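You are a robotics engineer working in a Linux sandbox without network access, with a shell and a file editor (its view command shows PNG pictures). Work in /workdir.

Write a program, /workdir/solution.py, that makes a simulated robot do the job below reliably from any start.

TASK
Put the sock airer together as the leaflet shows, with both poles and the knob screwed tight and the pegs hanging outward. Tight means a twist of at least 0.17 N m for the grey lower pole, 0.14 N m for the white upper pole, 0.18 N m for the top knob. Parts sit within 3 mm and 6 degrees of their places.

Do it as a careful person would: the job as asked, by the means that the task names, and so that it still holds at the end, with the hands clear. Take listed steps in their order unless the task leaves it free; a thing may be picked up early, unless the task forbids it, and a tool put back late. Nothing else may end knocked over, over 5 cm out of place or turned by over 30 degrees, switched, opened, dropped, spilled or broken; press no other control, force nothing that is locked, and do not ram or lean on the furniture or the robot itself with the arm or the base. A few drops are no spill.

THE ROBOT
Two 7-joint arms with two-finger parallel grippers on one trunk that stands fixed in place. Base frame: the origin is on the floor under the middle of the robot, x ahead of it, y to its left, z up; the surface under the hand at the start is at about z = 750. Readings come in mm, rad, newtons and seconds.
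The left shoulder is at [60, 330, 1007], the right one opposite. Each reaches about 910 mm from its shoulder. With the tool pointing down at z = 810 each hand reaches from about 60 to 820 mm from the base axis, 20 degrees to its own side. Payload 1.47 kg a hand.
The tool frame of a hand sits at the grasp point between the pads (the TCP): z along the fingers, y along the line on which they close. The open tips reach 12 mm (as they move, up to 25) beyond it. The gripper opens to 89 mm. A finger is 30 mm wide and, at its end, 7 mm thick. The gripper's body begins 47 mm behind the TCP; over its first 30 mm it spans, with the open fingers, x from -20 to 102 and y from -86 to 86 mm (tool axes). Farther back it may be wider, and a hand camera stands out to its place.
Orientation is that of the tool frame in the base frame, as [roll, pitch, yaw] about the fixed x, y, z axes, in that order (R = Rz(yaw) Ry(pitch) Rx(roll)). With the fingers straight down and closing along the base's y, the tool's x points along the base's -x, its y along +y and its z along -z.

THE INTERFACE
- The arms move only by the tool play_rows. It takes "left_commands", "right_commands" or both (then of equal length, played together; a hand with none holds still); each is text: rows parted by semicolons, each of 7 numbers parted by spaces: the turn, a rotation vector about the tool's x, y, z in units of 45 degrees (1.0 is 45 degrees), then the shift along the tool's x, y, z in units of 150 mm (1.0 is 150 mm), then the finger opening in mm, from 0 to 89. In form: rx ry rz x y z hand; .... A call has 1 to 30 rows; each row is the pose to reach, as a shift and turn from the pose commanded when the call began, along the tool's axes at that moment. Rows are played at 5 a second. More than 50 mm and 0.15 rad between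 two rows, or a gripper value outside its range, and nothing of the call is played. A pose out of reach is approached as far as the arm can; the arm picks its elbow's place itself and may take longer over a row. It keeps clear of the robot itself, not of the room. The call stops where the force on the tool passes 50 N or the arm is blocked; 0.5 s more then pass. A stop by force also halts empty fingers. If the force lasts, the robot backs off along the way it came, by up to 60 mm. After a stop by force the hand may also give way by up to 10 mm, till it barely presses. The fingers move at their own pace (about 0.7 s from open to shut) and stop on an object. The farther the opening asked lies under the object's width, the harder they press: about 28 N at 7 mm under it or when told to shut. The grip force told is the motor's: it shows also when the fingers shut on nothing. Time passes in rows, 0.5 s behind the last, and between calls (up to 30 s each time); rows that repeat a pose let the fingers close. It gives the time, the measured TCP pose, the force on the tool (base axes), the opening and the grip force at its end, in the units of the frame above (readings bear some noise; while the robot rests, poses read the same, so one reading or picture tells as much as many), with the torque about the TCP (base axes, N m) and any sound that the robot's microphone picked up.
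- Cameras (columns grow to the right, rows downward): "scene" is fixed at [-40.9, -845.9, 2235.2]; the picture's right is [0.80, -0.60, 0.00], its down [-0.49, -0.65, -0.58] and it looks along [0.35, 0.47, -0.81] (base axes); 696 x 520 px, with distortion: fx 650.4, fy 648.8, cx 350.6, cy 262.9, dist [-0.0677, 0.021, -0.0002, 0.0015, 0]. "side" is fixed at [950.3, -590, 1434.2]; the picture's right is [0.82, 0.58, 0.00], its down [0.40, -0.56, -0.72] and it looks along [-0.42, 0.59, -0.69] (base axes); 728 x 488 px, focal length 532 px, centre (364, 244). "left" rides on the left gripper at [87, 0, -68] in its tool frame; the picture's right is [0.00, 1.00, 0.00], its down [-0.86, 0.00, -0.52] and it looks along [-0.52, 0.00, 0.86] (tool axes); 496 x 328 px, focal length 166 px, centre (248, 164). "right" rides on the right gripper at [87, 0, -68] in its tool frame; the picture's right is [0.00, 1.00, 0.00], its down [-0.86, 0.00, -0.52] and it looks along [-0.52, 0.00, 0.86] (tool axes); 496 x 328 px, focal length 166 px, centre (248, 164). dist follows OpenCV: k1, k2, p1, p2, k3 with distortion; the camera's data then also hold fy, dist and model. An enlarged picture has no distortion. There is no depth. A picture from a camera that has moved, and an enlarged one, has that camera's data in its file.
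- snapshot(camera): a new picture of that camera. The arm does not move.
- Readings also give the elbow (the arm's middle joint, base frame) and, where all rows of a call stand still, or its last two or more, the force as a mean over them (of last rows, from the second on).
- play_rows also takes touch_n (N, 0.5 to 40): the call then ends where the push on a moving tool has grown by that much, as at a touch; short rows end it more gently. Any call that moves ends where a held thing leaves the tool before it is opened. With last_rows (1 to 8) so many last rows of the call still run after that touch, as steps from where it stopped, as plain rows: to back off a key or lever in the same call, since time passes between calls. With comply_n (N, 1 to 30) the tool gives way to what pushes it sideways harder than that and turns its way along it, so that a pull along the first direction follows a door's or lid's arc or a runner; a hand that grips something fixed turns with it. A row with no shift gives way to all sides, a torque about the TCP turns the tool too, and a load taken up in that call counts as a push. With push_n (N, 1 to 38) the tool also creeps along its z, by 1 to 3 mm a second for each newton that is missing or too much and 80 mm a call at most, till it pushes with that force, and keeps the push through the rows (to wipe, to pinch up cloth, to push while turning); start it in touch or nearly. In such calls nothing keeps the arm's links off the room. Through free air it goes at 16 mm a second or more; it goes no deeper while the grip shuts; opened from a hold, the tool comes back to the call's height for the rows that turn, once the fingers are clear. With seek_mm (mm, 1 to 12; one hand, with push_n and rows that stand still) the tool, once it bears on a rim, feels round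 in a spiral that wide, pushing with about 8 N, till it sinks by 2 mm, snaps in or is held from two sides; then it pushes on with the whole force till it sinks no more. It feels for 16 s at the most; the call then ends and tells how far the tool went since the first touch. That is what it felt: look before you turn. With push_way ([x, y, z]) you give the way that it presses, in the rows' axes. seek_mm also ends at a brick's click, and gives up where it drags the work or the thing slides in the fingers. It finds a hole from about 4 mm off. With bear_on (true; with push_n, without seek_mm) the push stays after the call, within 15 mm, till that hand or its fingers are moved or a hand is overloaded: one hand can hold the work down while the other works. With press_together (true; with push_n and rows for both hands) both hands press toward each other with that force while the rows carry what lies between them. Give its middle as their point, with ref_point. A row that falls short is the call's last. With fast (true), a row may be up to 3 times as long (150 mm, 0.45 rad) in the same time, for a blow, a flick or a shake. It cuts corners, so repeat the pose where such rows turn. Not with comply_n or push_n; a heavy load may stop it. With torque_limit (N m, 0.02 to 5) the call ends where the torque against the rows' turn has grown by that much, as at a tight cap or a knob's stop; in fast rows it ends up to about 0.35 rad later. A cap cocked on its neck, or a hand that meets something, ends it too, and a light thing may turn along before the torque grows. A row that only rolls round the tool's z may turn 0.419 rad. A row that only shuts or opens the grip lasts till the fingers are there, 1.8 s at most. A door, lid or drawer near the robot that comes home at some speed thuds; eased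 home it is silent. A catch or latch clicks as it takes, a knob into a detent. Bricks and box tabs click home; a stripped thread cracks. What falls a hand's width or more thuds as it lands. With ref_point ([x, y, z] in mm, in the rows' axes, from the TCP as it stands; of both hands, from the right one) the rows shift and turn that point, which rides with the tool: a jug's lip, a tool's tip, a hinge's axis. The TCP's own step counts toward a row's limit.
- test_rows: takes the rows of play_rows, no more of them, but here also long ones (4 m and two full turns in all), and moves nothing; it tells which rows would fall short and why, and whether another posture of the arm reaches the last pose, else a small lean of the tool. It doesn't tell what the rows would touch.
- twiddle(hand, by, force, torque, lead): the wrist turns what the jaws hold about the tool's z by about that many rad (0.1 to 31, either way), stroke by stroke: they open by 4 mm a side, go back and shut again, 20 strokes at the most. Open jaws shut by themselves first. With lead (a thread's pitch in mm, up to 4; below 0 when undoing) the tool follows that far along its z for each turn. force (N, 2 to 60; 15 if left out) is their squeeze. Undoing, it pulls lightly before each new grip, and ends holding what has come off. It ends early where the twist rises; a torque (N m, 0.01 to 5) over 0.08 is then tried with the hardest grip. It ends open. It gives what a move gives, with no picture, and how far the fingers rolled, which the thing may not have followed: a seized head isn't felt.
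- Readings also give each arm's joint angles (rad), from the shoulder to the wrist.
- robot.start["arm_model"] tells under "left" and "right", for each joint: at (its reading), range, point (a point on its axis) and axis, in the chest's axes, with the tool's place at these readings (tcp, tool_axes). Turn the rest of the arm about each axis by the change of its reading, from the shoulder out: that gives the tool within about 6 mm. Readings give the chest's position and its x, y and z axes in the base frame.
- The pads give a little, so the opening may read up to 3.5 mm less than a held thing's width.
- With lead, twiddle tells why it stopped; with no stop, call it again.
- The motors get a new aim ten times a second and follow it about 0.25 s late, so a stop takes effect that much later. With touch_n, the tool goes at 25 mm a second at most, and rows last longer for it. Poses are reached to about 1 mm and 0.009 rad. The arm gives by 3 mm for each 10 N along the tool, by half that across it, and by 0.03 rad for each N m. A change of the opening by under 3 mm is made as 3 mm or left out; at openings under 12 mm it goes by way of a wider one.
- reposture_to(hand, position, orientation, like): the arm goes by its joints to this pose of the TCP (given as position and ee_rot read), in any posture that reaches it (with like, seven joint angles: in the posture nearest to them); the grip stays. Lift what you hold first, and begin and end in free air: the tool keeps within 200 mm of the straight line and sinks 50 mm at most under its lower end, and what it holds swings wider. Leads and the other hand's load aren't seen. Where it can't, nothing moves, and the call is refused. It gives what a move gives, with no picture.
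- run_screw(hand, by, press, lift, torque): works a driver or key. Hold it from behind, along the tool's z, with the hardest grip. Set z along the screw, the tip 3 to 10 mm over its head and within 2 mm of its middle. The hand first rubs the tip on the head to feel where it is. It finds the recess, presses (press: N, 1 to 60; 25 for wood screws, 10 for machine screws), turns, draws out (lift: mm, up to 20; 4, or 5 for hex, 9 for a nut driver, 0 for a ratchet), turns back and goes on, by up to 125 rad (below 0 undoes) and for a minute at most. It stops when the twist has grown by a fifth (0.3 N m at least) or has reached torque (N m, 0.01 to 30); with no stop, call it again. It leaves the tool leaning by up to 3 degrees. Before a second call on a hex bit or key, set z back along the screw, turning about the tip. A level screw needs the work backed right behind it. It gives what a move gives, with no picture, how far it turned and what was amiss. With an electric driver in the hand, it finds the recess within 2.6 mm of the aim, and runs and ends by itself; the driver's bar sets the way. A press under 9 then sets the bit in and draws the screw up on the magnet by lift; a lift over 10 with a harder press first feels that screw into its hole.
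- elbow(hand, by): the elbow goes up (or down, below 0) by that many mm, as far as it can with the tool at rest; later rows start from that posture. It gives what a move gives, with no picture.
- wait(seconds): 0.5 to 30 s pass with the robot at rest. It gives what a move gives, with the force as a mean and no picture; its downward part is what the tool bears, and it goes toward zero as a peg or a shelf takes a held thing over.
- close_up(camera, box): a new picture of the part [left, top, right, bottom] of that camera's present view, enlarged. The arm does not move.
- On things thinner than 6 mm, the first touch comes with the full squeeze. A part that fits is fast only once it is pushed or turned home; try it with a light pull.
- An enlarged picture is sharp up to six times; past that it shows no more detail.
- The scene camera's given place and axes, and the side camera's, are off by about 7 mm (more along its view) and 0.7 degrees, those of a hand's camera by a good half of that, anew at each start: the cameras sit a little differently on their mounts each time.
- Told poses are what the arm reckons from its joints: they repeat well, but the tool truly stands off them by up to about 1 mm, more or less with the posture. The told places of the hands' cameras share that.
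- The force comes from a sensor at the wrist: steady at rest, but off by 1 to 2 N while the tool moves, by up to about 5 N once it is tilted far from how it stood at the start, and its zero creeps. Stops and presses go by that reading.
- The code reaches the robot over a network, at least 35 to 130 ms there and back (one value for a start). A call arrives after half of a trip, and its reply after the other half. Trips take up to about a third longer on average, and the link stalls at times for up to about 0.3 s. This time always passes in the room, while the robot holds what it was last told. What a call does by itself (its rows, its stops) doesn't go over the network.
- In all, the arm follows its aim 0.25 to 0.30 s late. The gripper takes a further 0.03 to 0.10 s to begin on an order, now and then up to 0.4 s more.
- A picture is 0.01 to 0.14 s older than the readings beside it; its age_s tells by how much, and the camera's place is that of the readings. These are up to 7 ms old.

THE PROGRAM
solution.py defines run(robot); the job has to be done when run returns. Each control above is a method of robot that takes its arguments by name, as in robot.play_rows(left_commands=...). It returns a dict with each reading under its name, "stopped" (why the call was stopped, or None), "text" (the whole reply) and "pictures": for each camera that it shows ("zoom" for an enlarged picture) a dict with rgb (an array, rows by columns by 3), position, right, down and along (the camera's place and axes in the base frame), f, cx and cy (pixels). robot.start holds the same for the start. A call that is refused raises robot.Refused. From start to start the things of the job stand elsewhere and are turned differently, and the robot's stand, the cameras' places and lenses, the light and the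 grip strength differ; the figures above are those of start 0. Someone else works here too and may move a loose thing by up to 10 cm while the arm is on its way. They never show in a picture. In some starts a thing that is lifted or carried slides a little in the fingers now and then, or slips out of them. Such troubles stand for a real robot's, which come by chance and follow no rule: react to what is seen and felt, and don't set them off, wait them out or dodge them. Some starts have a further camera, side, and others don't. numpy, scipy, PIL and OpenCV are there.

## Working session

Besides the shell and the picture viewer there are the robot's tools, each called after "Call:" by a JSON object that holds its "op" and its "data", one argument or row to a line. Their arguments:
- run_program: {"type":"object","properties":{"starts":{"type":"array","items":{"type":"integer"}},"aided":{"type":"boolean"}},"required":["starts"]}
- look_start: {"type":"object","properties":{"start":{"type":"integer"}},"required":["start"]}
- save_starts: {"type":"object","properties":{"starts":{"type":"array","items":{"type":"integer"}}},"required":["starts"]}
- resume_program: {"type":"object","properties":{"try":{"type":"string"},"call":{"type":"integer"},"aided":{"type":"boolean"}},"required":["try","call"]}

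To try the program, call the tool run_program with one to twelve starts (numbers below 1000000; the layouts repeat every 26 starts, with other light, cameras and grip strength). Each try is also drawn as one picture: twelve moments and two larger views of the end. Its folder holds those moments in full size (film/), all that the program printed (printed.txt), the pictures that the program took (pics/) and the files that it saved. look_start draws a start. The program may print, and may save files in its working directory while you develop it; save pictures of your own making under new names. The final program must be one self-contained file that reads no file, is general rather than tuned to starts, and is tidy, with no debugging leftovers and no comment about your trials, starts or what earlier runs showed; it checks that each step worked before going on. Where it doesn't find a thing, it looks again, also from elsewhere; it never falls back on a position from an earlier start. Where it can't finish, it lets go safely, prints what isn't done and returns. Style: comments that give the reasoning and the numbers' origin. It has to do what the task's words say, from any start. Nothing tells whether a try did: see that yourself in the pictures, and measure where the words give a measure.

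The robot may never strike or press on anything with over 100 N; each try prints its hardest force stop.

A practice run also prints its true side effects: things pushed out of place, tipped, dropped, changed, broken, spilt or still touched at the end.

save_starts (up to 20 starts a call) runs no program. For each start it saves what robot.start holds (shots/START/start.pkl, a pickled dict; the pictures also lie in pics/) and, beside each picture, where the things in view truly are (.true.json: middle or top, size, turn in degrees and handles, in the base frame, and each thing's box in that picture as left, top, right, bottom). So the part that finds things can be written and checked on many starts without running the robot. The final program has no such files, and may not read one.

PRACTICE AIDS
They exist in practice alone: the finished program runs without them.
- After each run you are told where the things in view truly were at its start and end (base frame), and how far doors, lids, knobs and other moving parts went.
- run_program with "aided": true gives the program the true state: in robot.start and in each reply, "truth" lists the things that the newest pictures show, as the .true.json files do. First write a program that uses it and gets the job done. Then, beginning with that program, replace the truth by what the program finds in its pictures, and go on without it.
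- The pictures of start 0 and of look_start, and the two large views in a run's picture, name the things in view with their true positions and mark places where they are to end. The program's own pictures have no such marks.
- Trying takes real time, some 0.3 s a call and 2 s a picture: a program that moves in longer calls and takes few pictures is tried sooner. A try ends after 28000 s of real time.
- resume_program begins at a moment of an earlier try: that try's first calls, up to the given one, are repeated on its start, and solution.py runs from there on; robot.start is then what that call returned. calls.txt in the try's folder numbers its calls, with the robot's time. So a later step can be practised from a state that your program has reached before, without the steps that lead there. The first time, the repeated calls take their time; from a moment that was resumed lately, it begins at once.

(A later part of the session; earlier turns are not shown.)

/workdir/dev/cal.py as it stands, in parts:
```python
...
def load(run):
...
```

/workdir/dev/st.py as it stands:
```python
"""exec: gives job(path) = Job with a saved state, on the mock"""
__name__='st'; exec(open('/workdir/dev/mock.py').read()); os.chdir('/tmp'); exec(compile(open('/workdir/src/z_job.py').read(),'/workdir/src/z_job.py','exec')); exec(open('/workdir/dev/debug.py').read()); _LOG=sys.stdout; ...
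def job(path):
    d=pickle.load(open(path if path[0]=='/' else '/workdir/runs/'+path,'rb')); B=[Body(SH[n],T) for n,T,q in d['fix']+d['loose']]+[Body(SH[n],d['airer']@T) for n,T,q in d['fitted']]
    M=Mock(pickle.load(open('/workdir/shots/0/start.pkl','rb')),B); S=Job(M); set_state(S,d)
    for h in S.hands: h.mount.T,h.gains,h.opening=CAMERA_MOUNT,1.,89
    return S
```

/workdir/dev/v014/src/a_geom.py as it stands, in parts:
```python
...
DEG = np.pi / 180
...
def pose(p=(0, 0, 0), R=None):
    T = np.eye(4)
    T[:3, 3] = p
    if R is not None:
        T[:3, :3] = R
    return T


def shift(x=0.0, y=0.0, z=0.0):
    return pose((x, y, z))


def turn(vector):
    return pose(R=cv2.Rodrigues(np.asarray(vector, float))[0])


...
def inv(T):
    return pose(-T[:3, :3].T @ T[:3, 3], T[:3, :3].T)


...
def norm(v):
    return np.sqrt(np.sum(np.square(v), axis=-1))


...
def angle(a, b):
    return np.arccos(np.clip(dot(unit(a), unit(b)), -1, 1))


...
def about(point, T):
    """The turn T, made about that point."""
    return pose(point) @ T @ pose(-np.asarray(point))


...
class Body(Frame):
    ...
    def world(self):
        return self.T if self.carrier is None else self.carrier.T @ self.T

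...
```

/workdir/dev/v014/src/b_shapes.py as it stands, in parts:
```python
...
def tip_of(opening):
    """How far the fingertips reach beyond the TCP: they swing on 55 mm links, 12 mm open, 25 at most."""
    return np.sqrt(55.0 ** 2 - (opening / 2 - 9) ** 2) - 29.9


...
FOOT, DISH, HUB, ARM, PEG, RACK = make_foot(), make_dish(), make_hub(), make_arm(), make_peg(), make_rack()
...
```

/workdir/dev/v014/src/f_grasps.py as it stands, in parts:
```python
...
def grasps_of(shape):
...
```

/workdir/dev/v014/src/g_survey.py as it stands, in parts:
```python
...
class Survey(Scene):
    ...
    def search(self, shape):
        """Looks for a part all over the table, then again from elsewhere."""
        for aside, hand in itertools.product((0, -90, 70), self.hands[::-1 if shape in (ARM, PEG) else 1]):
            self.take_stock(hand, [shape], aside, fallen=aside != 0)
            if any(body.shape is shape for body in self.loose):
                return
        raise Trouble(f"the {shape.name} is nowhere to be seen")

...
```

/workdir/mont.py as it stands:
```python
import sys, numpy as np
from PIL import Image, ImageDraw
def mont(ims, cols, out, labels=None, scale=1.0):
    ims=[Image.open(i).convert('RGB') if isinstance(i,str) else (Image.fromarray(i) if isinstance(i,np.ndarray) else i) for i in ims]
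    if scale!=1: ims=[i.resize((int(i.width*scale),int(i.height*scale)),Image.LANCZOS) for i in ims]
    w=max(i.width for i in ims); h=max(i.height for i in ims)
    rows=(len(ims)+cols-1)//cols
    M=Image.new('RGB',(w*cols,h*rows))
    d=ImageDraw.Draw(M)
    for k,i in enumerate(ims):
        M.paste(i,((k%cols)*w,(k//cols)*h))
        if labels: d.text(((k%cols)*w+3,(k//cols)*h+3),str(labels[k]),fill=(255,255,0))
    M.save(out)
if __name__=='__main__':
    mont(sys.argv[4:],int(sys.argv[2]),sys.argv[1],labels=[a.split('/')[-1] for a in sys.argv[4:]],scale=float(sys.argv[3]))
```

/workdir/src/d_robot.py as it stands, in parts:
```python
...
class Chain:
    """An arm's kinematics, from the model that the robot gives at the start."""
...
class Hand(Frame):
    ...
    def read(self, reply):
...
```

View /workdir/pics/a.png

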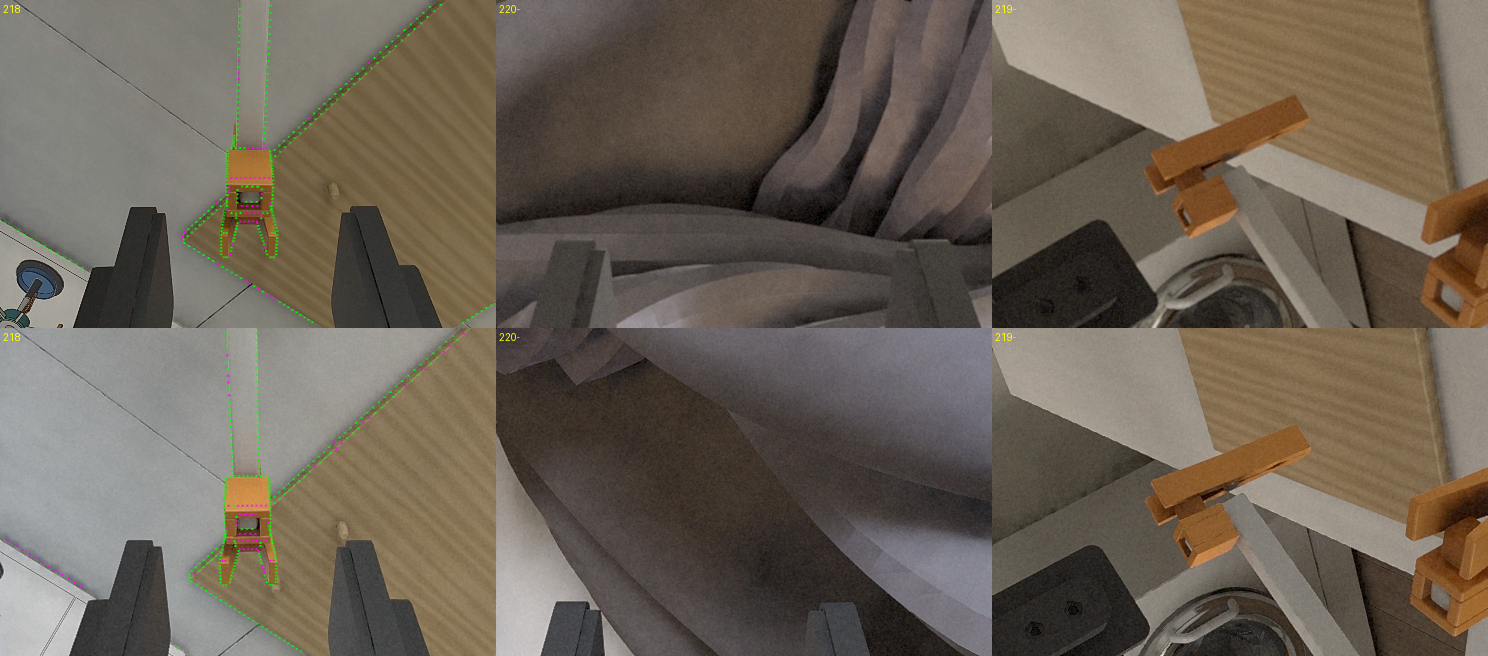

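```bash
cd /workdir && cat > dev/pickstat.py <<'E'
exec(open('/workdir/dev/tools.py').read())
import re,glob
rows=[]
for d in sorted(sum((glob.glob(f'/workdir/runs/{r}_start*') for r in sys.argv[1:]),[])):
    L=open(d+'/log.txt').read().split('\n'); D=[]
    with open(d+'/views.pkl','rb') as f:
        while 1:
            try: D.append(pickle.load(f)['state'])
            except Exception: break
    for i,l in enumerate(L):
        if 'PICK' in l and '<peg' in l:
            f=lambda s:np.array(s.split(),float); p=f(re.search(r'<peg \[(.*?)\]',l)[1]); m=re.search(r'T\(\[(.*?)\] \[(.*?)\]\) (\d+)',l); T=pose(f(m[1]))@turn(f(m[2])*DEG); side=l.split('PICK ')[1][0]
            n=min(len(D)-1,int(re.search(r' p(\d+)\]',l)[1])); W=min((w for k,w,q in D[n] if k=='peg'),key=lambda w:norm(w[:3,3]-p)); G=inv(W)@T; ax=np.abs(G[:3,1]).argmax()
            e=next(k for k in range(i+1,len(L)) if '] held' in L[k] or 'TROUBLE' in L[k] or 'END' in L[k])
            w=min(float(re.search(r' w +([\d.]+)',x)[1]) for x in L[i:e] if f'. {side} ' in x) if e>i+2 else -1
            rows.append(('XYZ'[ax],float(re.search(r' w ([\d.]+)',l)[1]),float(re.search(r'cost ([\d.]+)',l)[1]),round(np.arccos(min(1,abs(G[ax,1])))/DEG),round(angle(T[:3,2],-Z)/DEG),m[3],w,d[-3:],l.split()[0],L[e].split('] ',1)[1][:62]))
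for r in sorted(rows):
    if os.environ.get('ALL') or not re.match(r'held \S+ 1 ',r[-1]) or r[3]>3 or r[2]>.85: print(*r)
import collections
C=collections.defaultdict(list)
for r in rows: C[r[:2]].append(r[6])
for k,v in C.items(): print(k,len(v),np.percentile(v,[10,50,90]))
E
python dev/pickstat.py 012 014
```

```text
X 9.9 0.37 0 5 18 18.4 113 [1049 TROUBLE the peg is not where it was
X 9.9 0.37 0 5 34 9.9 108 [715 held 0.89 3 T([-0.31 -0.18  2.19] [-2.3 -0.1  0.5])
X 9.9 0.46 0 4 34 10.1 113 [1395 held 0.86 3 T([0.9  0.07 1.85] [-0.9 -0.8 -1.2])
X 9.9 0.46 0 6 24 10.1 t35 [621 held 0.90 3 T([-0.33  0.54 -0.19] [ 1.9 -0.7 -2.8])
X 9.9 0.46 0 7 24 23.6 113 [928 TROUBLE the peg is not where it was
X 9.9 0.46 0 12 24 10.1 105 [585 held 0.91 3 T([-0.3  -0.77  1.01] [-3.1 -0.  -0. ])
X 9.9 0.49 0 41 34 0.0 111 [918 TROUBLE the fingers shut to 0.0 mm at the peg
X 9.9 0.57 0 8 24 10.1 113 [1058 held 0.82 3 T([ 1.59 -1.64  1.59] [ 1.9  1.3 -1.7])
X 9.9 0.57 11 14 18 10.8 t26 [590 held 0.91 1 T([ 0.92 -0.04  0.12] [0.2 0.2 0.1])
X 9.9 0.57 12 10 18 9.9 108 [877 held 0.88 1 T([0.96 4.93 0.23] [  0.3  -0.4 -11.4])
X 9.9 0.64 11 13 34 10.4 111 [860 held 0.91 3 T([-0.72 -1.43  0.59] [-2.6 -3.6  7.6])
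X 9.9 0.79 0 8 34 10.4 t35 [875 held 0.86 3 T([-0.69 -0.1  -1.43] [ 3.2  0.1 -1.5])
X 9.9 0.79 11 10 18 10.4 t30 [914 held 0.92 1 T([-0.01  0.52 -0.2 ] [ 0.1 -0.1 -0. ])
X 9.9 0.79 11 11 34 10.2 t27 [802 held 0.89 1 T([-0.81 -0.26  0.21] [0.  0.  0.2])
X 9.9 0.79 11 12 18 10.3 104 [596 held 0.94 1 T([-0.22  0.39  0.1 ] [ 0.1 -0.1  0. ])
X 9.9 0.79 11 13 18 10.5 t32 [919 held 0.73 1 T([-0.35 -0.01  0.06] [ 0. -0.  0.])
X 9.9 0.79 11 13 18 10.6 108 [587 held 0.79 1 T([-1.3  0.2  0.2] [-0.1 -0.1 -0.1])
X 9.9 0.92 0 17 24 10.0 t26 [860 held 0.84 1 T([-0.3   0.08  0.19] [-0.2  0.  -0.2])
X 9.9 0.92 0 18 18 9.9 110 [683 held 0.91 1 T([0.3  0.59 0.35] [-0.  0.  0.])
X 9.9 0.92 0 18 34 10.1 113 [1325 held 0.79 3 T([1.24 0.31 0.84] [-0.3  0.7 -0.9])
X 9.9 0.92 0 18 34 34.6 t35 [739 TROUBLE the fingers met something at the peg
X 9.9 0.92 11 13 18 10.0 t37 [734 held 0.63 1 T([  4.72  27.21 -11.09] [-68.6  13.1   5.3])
X 9.9 0.92 11 21 24 9.9 t34 [648 held 0.63 1 T([-2.24 -0.76 -1.84] [-0.  -4.1 10.6])
X 9.9 0.92 11 22 18 9.9 114 [819 held 0.87 3 T([-1.65 -3.2  -1.18] [-1.2 -4.2  9.1])
X 9.9 0.92 11 24 18 9.9 114 [659 held 0.87 3 T([1.97 0.96 0.53] [  2.7   4.2 -11.6])
X 9.9 0.93 0 19 18 10.0 t37 [760 held 0.83 1 T([-0.54  0.48 -0.22] [ 0.2 -0.2  0. ])
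X 9.9 0.93 11 13 18 0.0 109 [1007 TROUBLE the fingers shut to 0.0 mm at the peg
X 9.9 1.04 0 18 18 10.1 t35 [815 held 0.83 1 T([0.34 0.44 0.35] [ 0.2 -0.2  0.2])
X 9.9 1.04 0 19 18 0.0 109 [817 TROUBLE lifting the peg was stopped: stopped in row 4 (right h
X 9.9 1.04 0 28 34 10.1 109 [836 held 0.82 1 T([-0.16 -0.05  0.29] [-0.2 -0.2 -0.2])
X 9.9 1.04 11 22 18 10.6 108 [798 held 0.93 3 T([-1.89 -1.58 -1.04] [-1.7 -4.   5.9])
X 9.9 1.23 11 34 18 10.0 115 [937 held 0.79 1 T([5.01 4.16 2.91] [-0.2  7.9 -8. ])
X 9.9 1.23 11 40 24 10.1 113 [988 held 0.78 3 T([-3.51 -2.98 -0.39] [ 2.5 -8.6  8.1])
X 9.9 1.23 11 49 34 10.4 107 [659 held 0.86 3 T([-1.47  1.58 -0.96] [ 0.9 -5.4 -4.5])
X 9.9 1.23 11 49 34 10.5 t29 [606 held 0.91 3 T([-0.23 -0.52 -0.47] [-1.8 -4.9 -2.9])
X 28.4 0.59 0 5 42 28.5 115 [704 held 0.90 3 T([-0.03 -4.79 -1.39] [-5.8 -0.5 -1.3])
X 28.4 0.93 0 14 52 28.4 t34 [575 held 0.90 1 T([-0.02 -0.01 -0.85] [-0.1 -0.6  0.1])
X 28.4 0.99 0 17 52 28.4 114 [557 held 0.85 1 T([-0.82  0.19  0.2 ] [ 0.3  0.3 -0. ])
Y 9.9 0.48 0 22 34 34.3 111 [837 TROUBLE the fingers met something at the peg
Y 9.9 0.51 0 8 34 34.4 t30 [993 TROUBLE the peg is not where it was
Y 9.9 0.51 11 12 34 11.6 106 [711 held 0.83 1 T([1.77 0.78 0.98] [-4.9 -0.1 10.9])
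Y 9.9 0.53 0 11 34 10.8 115 [764 held 0.80 3 T([-2.44 -1.87  5.63] [2.3 1.3 3.7])
Y 9.9 0.73 0 21 34 35.2 115 [811 TROUBLE the fingers met something at the peg
Y 9.9 0.73 11 23 34 12.0 106 [749 held 0.90 3 T([ 0.19 -1.28  1.31] [ 6.5  0.1 -9.8])
Y 9.9 0.96 0 24 34 12.5 111 [942 held 0.94 1 T([0.2  0.42 0.45] [-0.5 -0.1  0.3])
Y 9.9 1.01 0 11 24 12.4 t30 [775 held 0.83 1 T([ 0.26 -0.06 -0.25] [-0.2  0.  -0. ])
Y 9.9 1.01 0 11 34 11.9 108 [675 held 0.77 1 T([ 0.68 -0.39 -0.17] [-0.2  0.1  0.3])
Y 9.9 1.01 0 11 34 11.9 114 [725 held 0.88 1 T([ 0.01 -0.73  0.1 ] [-0.2 -0.  -0.3])
Y 9.9 1.01 0 11 34 12.2 110 [804 held 0.86 1 T([ 0.63 -0.13  0.27] [0.1 0.2 0.1])
Y 9.9 1.01 11 24 34 12.2 104 [722 held 0.86 3 T([ 1.1   0.58 -0.3 ] [-6.8  1.2  9.5])
Y 9.9 1.08 0 1 18 11.6 107 [816 held 0.91 1 T([0.32 0.67 0.86] [ 0.4  0.1 -0.1])
Y 9.9 1.08 0 1 18 11.6 t29 [723 held 0.89 1 T([0.05 0.3  0.17] [-0.2  0.1  0.2])
Y 9.9 1.08 0 1 34 11.6 105 [646 held 0.84 1 T([-0.23  0.02 -0.22] [-0.1  0.   0. ])
Y 9.9 1.08 0 1 34 11.7 t34 [778 held 0.90 1 T([-0.    0.27 -0.08] [-0.1 -0.2 -0.1])
Y 9.9 1.08 0 2 34 11.5 t26 [744 held 0.94 1 T([-0.09  0.74  0.22] [-0.3  0.   0.4])
Y 9.9 1.08 0 2 34 11.5 t27 [675 held 0.90 1 T([0.8  0.04 0.05] [ 0.1 -0.1 -0.4])
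Y 13.0 0.78 0 47 21 0.0 t35 [673 TROUBLE the fingers shut to 0.0 mm at the peg
Y 16.8 1.81 0 30 41 0.0 104 [891 TROUBLE the fingers shut to 0.0 mm at the peg
Y 16.8 2.13 0 1 41 16.8 114 [767 held 0.93 1 T([ 0.47  0.27 -0.35] [-0.2  0.2 -0.2])
Y 16.8 2.13 0 10 41 16.8 107 [609 held 0.82 1 T([ 0.22 -0.09  0.18] [-0.3  0.3 -0. ])
Z 59.2 2.43 0 5 83 32.8 t30 [584 TROUBLE lifting the peg was stopped: stopped in row 3 (right h
Z 59.2 2.43 0 13 83 82.8 t32 [823 TROUBLE the peg is not where it was
Z 59.2 2.47 0 9 83 82.4 t35 [861 TROUBLE the peg is not where it was
Z 59.2 2.52 0 13 83 59.8 t29 [557 held 0.92 1 T([0.24 0.04 0.42] [0.2 0.  0.1])
Z 59.2 3.17 0 10 83 0.0 t32 [902 TROUBLE the fingers shut to 0.0 mm at the peg
('X', 9.9) 56 [ 9.9 10.1 10.6]
('Y', 9.9) 38 [11.5  11.85 12.5 ]
('X', 28.4) 26 [28.3  28.5  28.75]
('Z', 59.2) 5 [13.12 59.8  82.64]
('Y', 13.0) 1 [0. 0. 0.]
('Y', 16.8) 3 [ 3.36 16.8  16.8 ]
```

```bash
cd /workdir && cat > /tmp/k.py <<'E'
exec(open('/workdir/dev/st.py').read())
import glob
S=job('014_start110/state_peg1.pkl'); b=S.loose[0]; h=S.right; print(h.shoulder,b.T)
o=[]
for g in grasps_of(PEG):
    sq=b.world@g.T
    for skew in (0,.2,-.2,.4,-.4):
        T=shift(z=11*abs(skew))@sq@about(tip_of(g.width)*Z,turn(skew*X))
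        if sq[2,2]<-.55 and g.width<15: o.append((abs(skew),math.dist(T[:3,3]-250*T[:3,2],h.shoulder)))
for k in (0,.2,.4): print(k,min(d for s,d in o if s==k))
for f in sorted(glob.glob('/workdir/shots/*/start.pkl'))[:14]:
    st=pickle.load(open(f,'rb')); print(f[15:18],st['chest position'],Chain(st,'right').points[1],Chain(st,'left').points[1])
E
python /tmp/k.py
```

```text
[  59.83 -330.01 1007.2 ] [[   0.95    0.27   -0.17  791.67]
 [  -0.18    0.04   -0.98 -373.63]
 [  -0.26    0.96    0.08  763.  ]
 [   0.      0.      0.      1.  ]]
0 800.2358668503981
0.2 745.6996387031562
0.4 691.2392348998791
0/s [-0.1, -0.0, 1007.2] [  59.83 -330.01 1007.2 ] [  59.97  329.99 1007.2 ]
1/s [0.2, 0.1, 1007.0] [  60.13 -329.91 1007.  ] [  60.27  330.09 1007.  ]
10/ [0.1, 0.0, 1007.0] [  60.03 -330.01 1007.  ] [  60.17  329.99 1007.  ]
11/ [0.1, -0.0, 1007.0] [  60.03 -330.01 1007.  ] [  60.17  329.99 1007.  ]
12/ [0.1, 0.1, 1007.0] [  60.03 -329.91 1007.  ] [  60.17  330.09 1007.  ]
2/s [-0.1, -0.1, 1007.0] [  59.9 -330.1 1007. ] [  59.9  329.9 1007. ]
3/s [0.1, 0.2, 1007.2] [  60.03 -329.81 1007.2 ] [  60.17  330.19 1007.2 ]
4/s [-0.1, -0.2, 1007.0] [  59.83 -330.21 1007.  ] [  59.97  329.79 1007.  ]
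5/s [0.0, -0.1, 1007.0] [  59.93 -330.11 1007.  ] [  60.07  329.89 1007.  ]
52/ [-0.0, -0.1, 1007.1] [  59.93 -330.11 1007.1 ] [  60.07  329.89 1007.1 ]
53/ [0.1, 0.1, 1007.0] [  60.03 -329.91 1007.  ] [  60.17  330.09 1007.  ]
54/ [0.0, -0.0, 1006.9] [  60.  -330.  1006.9] [  60.   330.  1006.9]
55/ [-0.1, 0.0, 1007.2] [  59.83 -330.01 1007.2 ] [  59.97  329.99 1007.2 ]
56/ [-0.1, 0.0, 1006.8] [  59.83 -330.01 1006.8 ] [  59.97  329.99 1006.8 ]
```

```bash
cd /workdir; ls; wc -l src/*; cat build.py; cat dev/ed.py; cat dev/resume.py
```

```text
build.py
dev
ev
lg
mont.py
pics
rng
runs
shots
solution.py
src
start0
sv
tr
   308 src/a_geom.py
   122 src/b_shapes.py
   327 src/c_vision.py
   209 src/d_robot.py
   185 src/e_scene.py
    80 src/f_grasps.py
   237 src/g_survey.py
   231 src/h_handle.py
   421 src/z_job.py
  2120 total
"""build.py [main.py] -> dev build with debug; build.py final -> tidy build"""
import sys,glob
final=sys.argv[1:]==['final']
text=''.join(open(f).read() for f in sorted(glob.glob('/workdir/src/[a-z]_*.py')))
if final: text=''.join(l for l in text.splitlines(True) if not l.rstrip().endswith('#DEV')).rstrip()+'\n'
else: text+='\n'+open('/workdir/dev/debug.py').read()+''.join(open(f).read() for f in sys.argv[1:])
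compile(text,'solution.py','exec'); open('/workdir/solution.py','w').write(text); print(len(text.splitlines()),'lines')
def sub(f,a,b,n=1):
    f='/workdir/'+f if '/' in f else __import__('glob').glob(f'/workdir/src/{f}_*.py')[0]
    s=open(f).read(); assert a in s,(f,a); open(f,'w').write(s.replace(a,b,n))
def func(f,name,new):
    """replace the def/class `name` by new text"""
    import re,glob
    f=glob.glob(f'/workdir/src/{f}_*.py')[0]; s=open(f).read()
    m=re.search(r'^( *)(def|class) %s\b.*\n((\1 +.*\n)|\n(?=\n*\1 +\S))*'%name,s,re.M); assert m,name
    open(f,'w').write(s[:m.start()]+new.lstrip('\n')+s[m.end():])
_assemble=Job.assemble
def _resume(self):
    robot=self.left.robot
    if robot.start['clock']<5: return _assemble(self)
    path=restore(self,robot)
    if 'survey' in path: self.persist(self.draw_foot)
    self.build()
Job.assemble=_resume
_TRUTH={}
class _Proxy:
    def __init__(s,r): s._r=r
    def __getattr__(s,k):
        f=getattr(s._r,k)
        if k not in('snapshot','close_up'): return f
        def g(**kw):
            r=f(**kw); _TRUTH['now']=r.get('truth') or []; return r
        return g
_note=note
def note(*a):
    if a[0] in ('INSPECT','found','PICK') and _TRUTH.get('now'):
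        b=[x for x in a if isinstance(x,Body)][0]; T=[t for t in _TRUTH['now'] if b.shape.name in t['name']]
        if T: t=min(T,key=lambda t:norm(t['centre']-b.middle)); a=(*a,'| true',(t['centre']-b.middle).round(1),t['yaw'],t['tilt'])
    _note(*a)
_run=run
def run(robot):
    try: _run(_Proxy(robot))
    except BaseException:
        import traceback; note('CRASH',traceback.format_exc()); raise
    finally: note('END')
```

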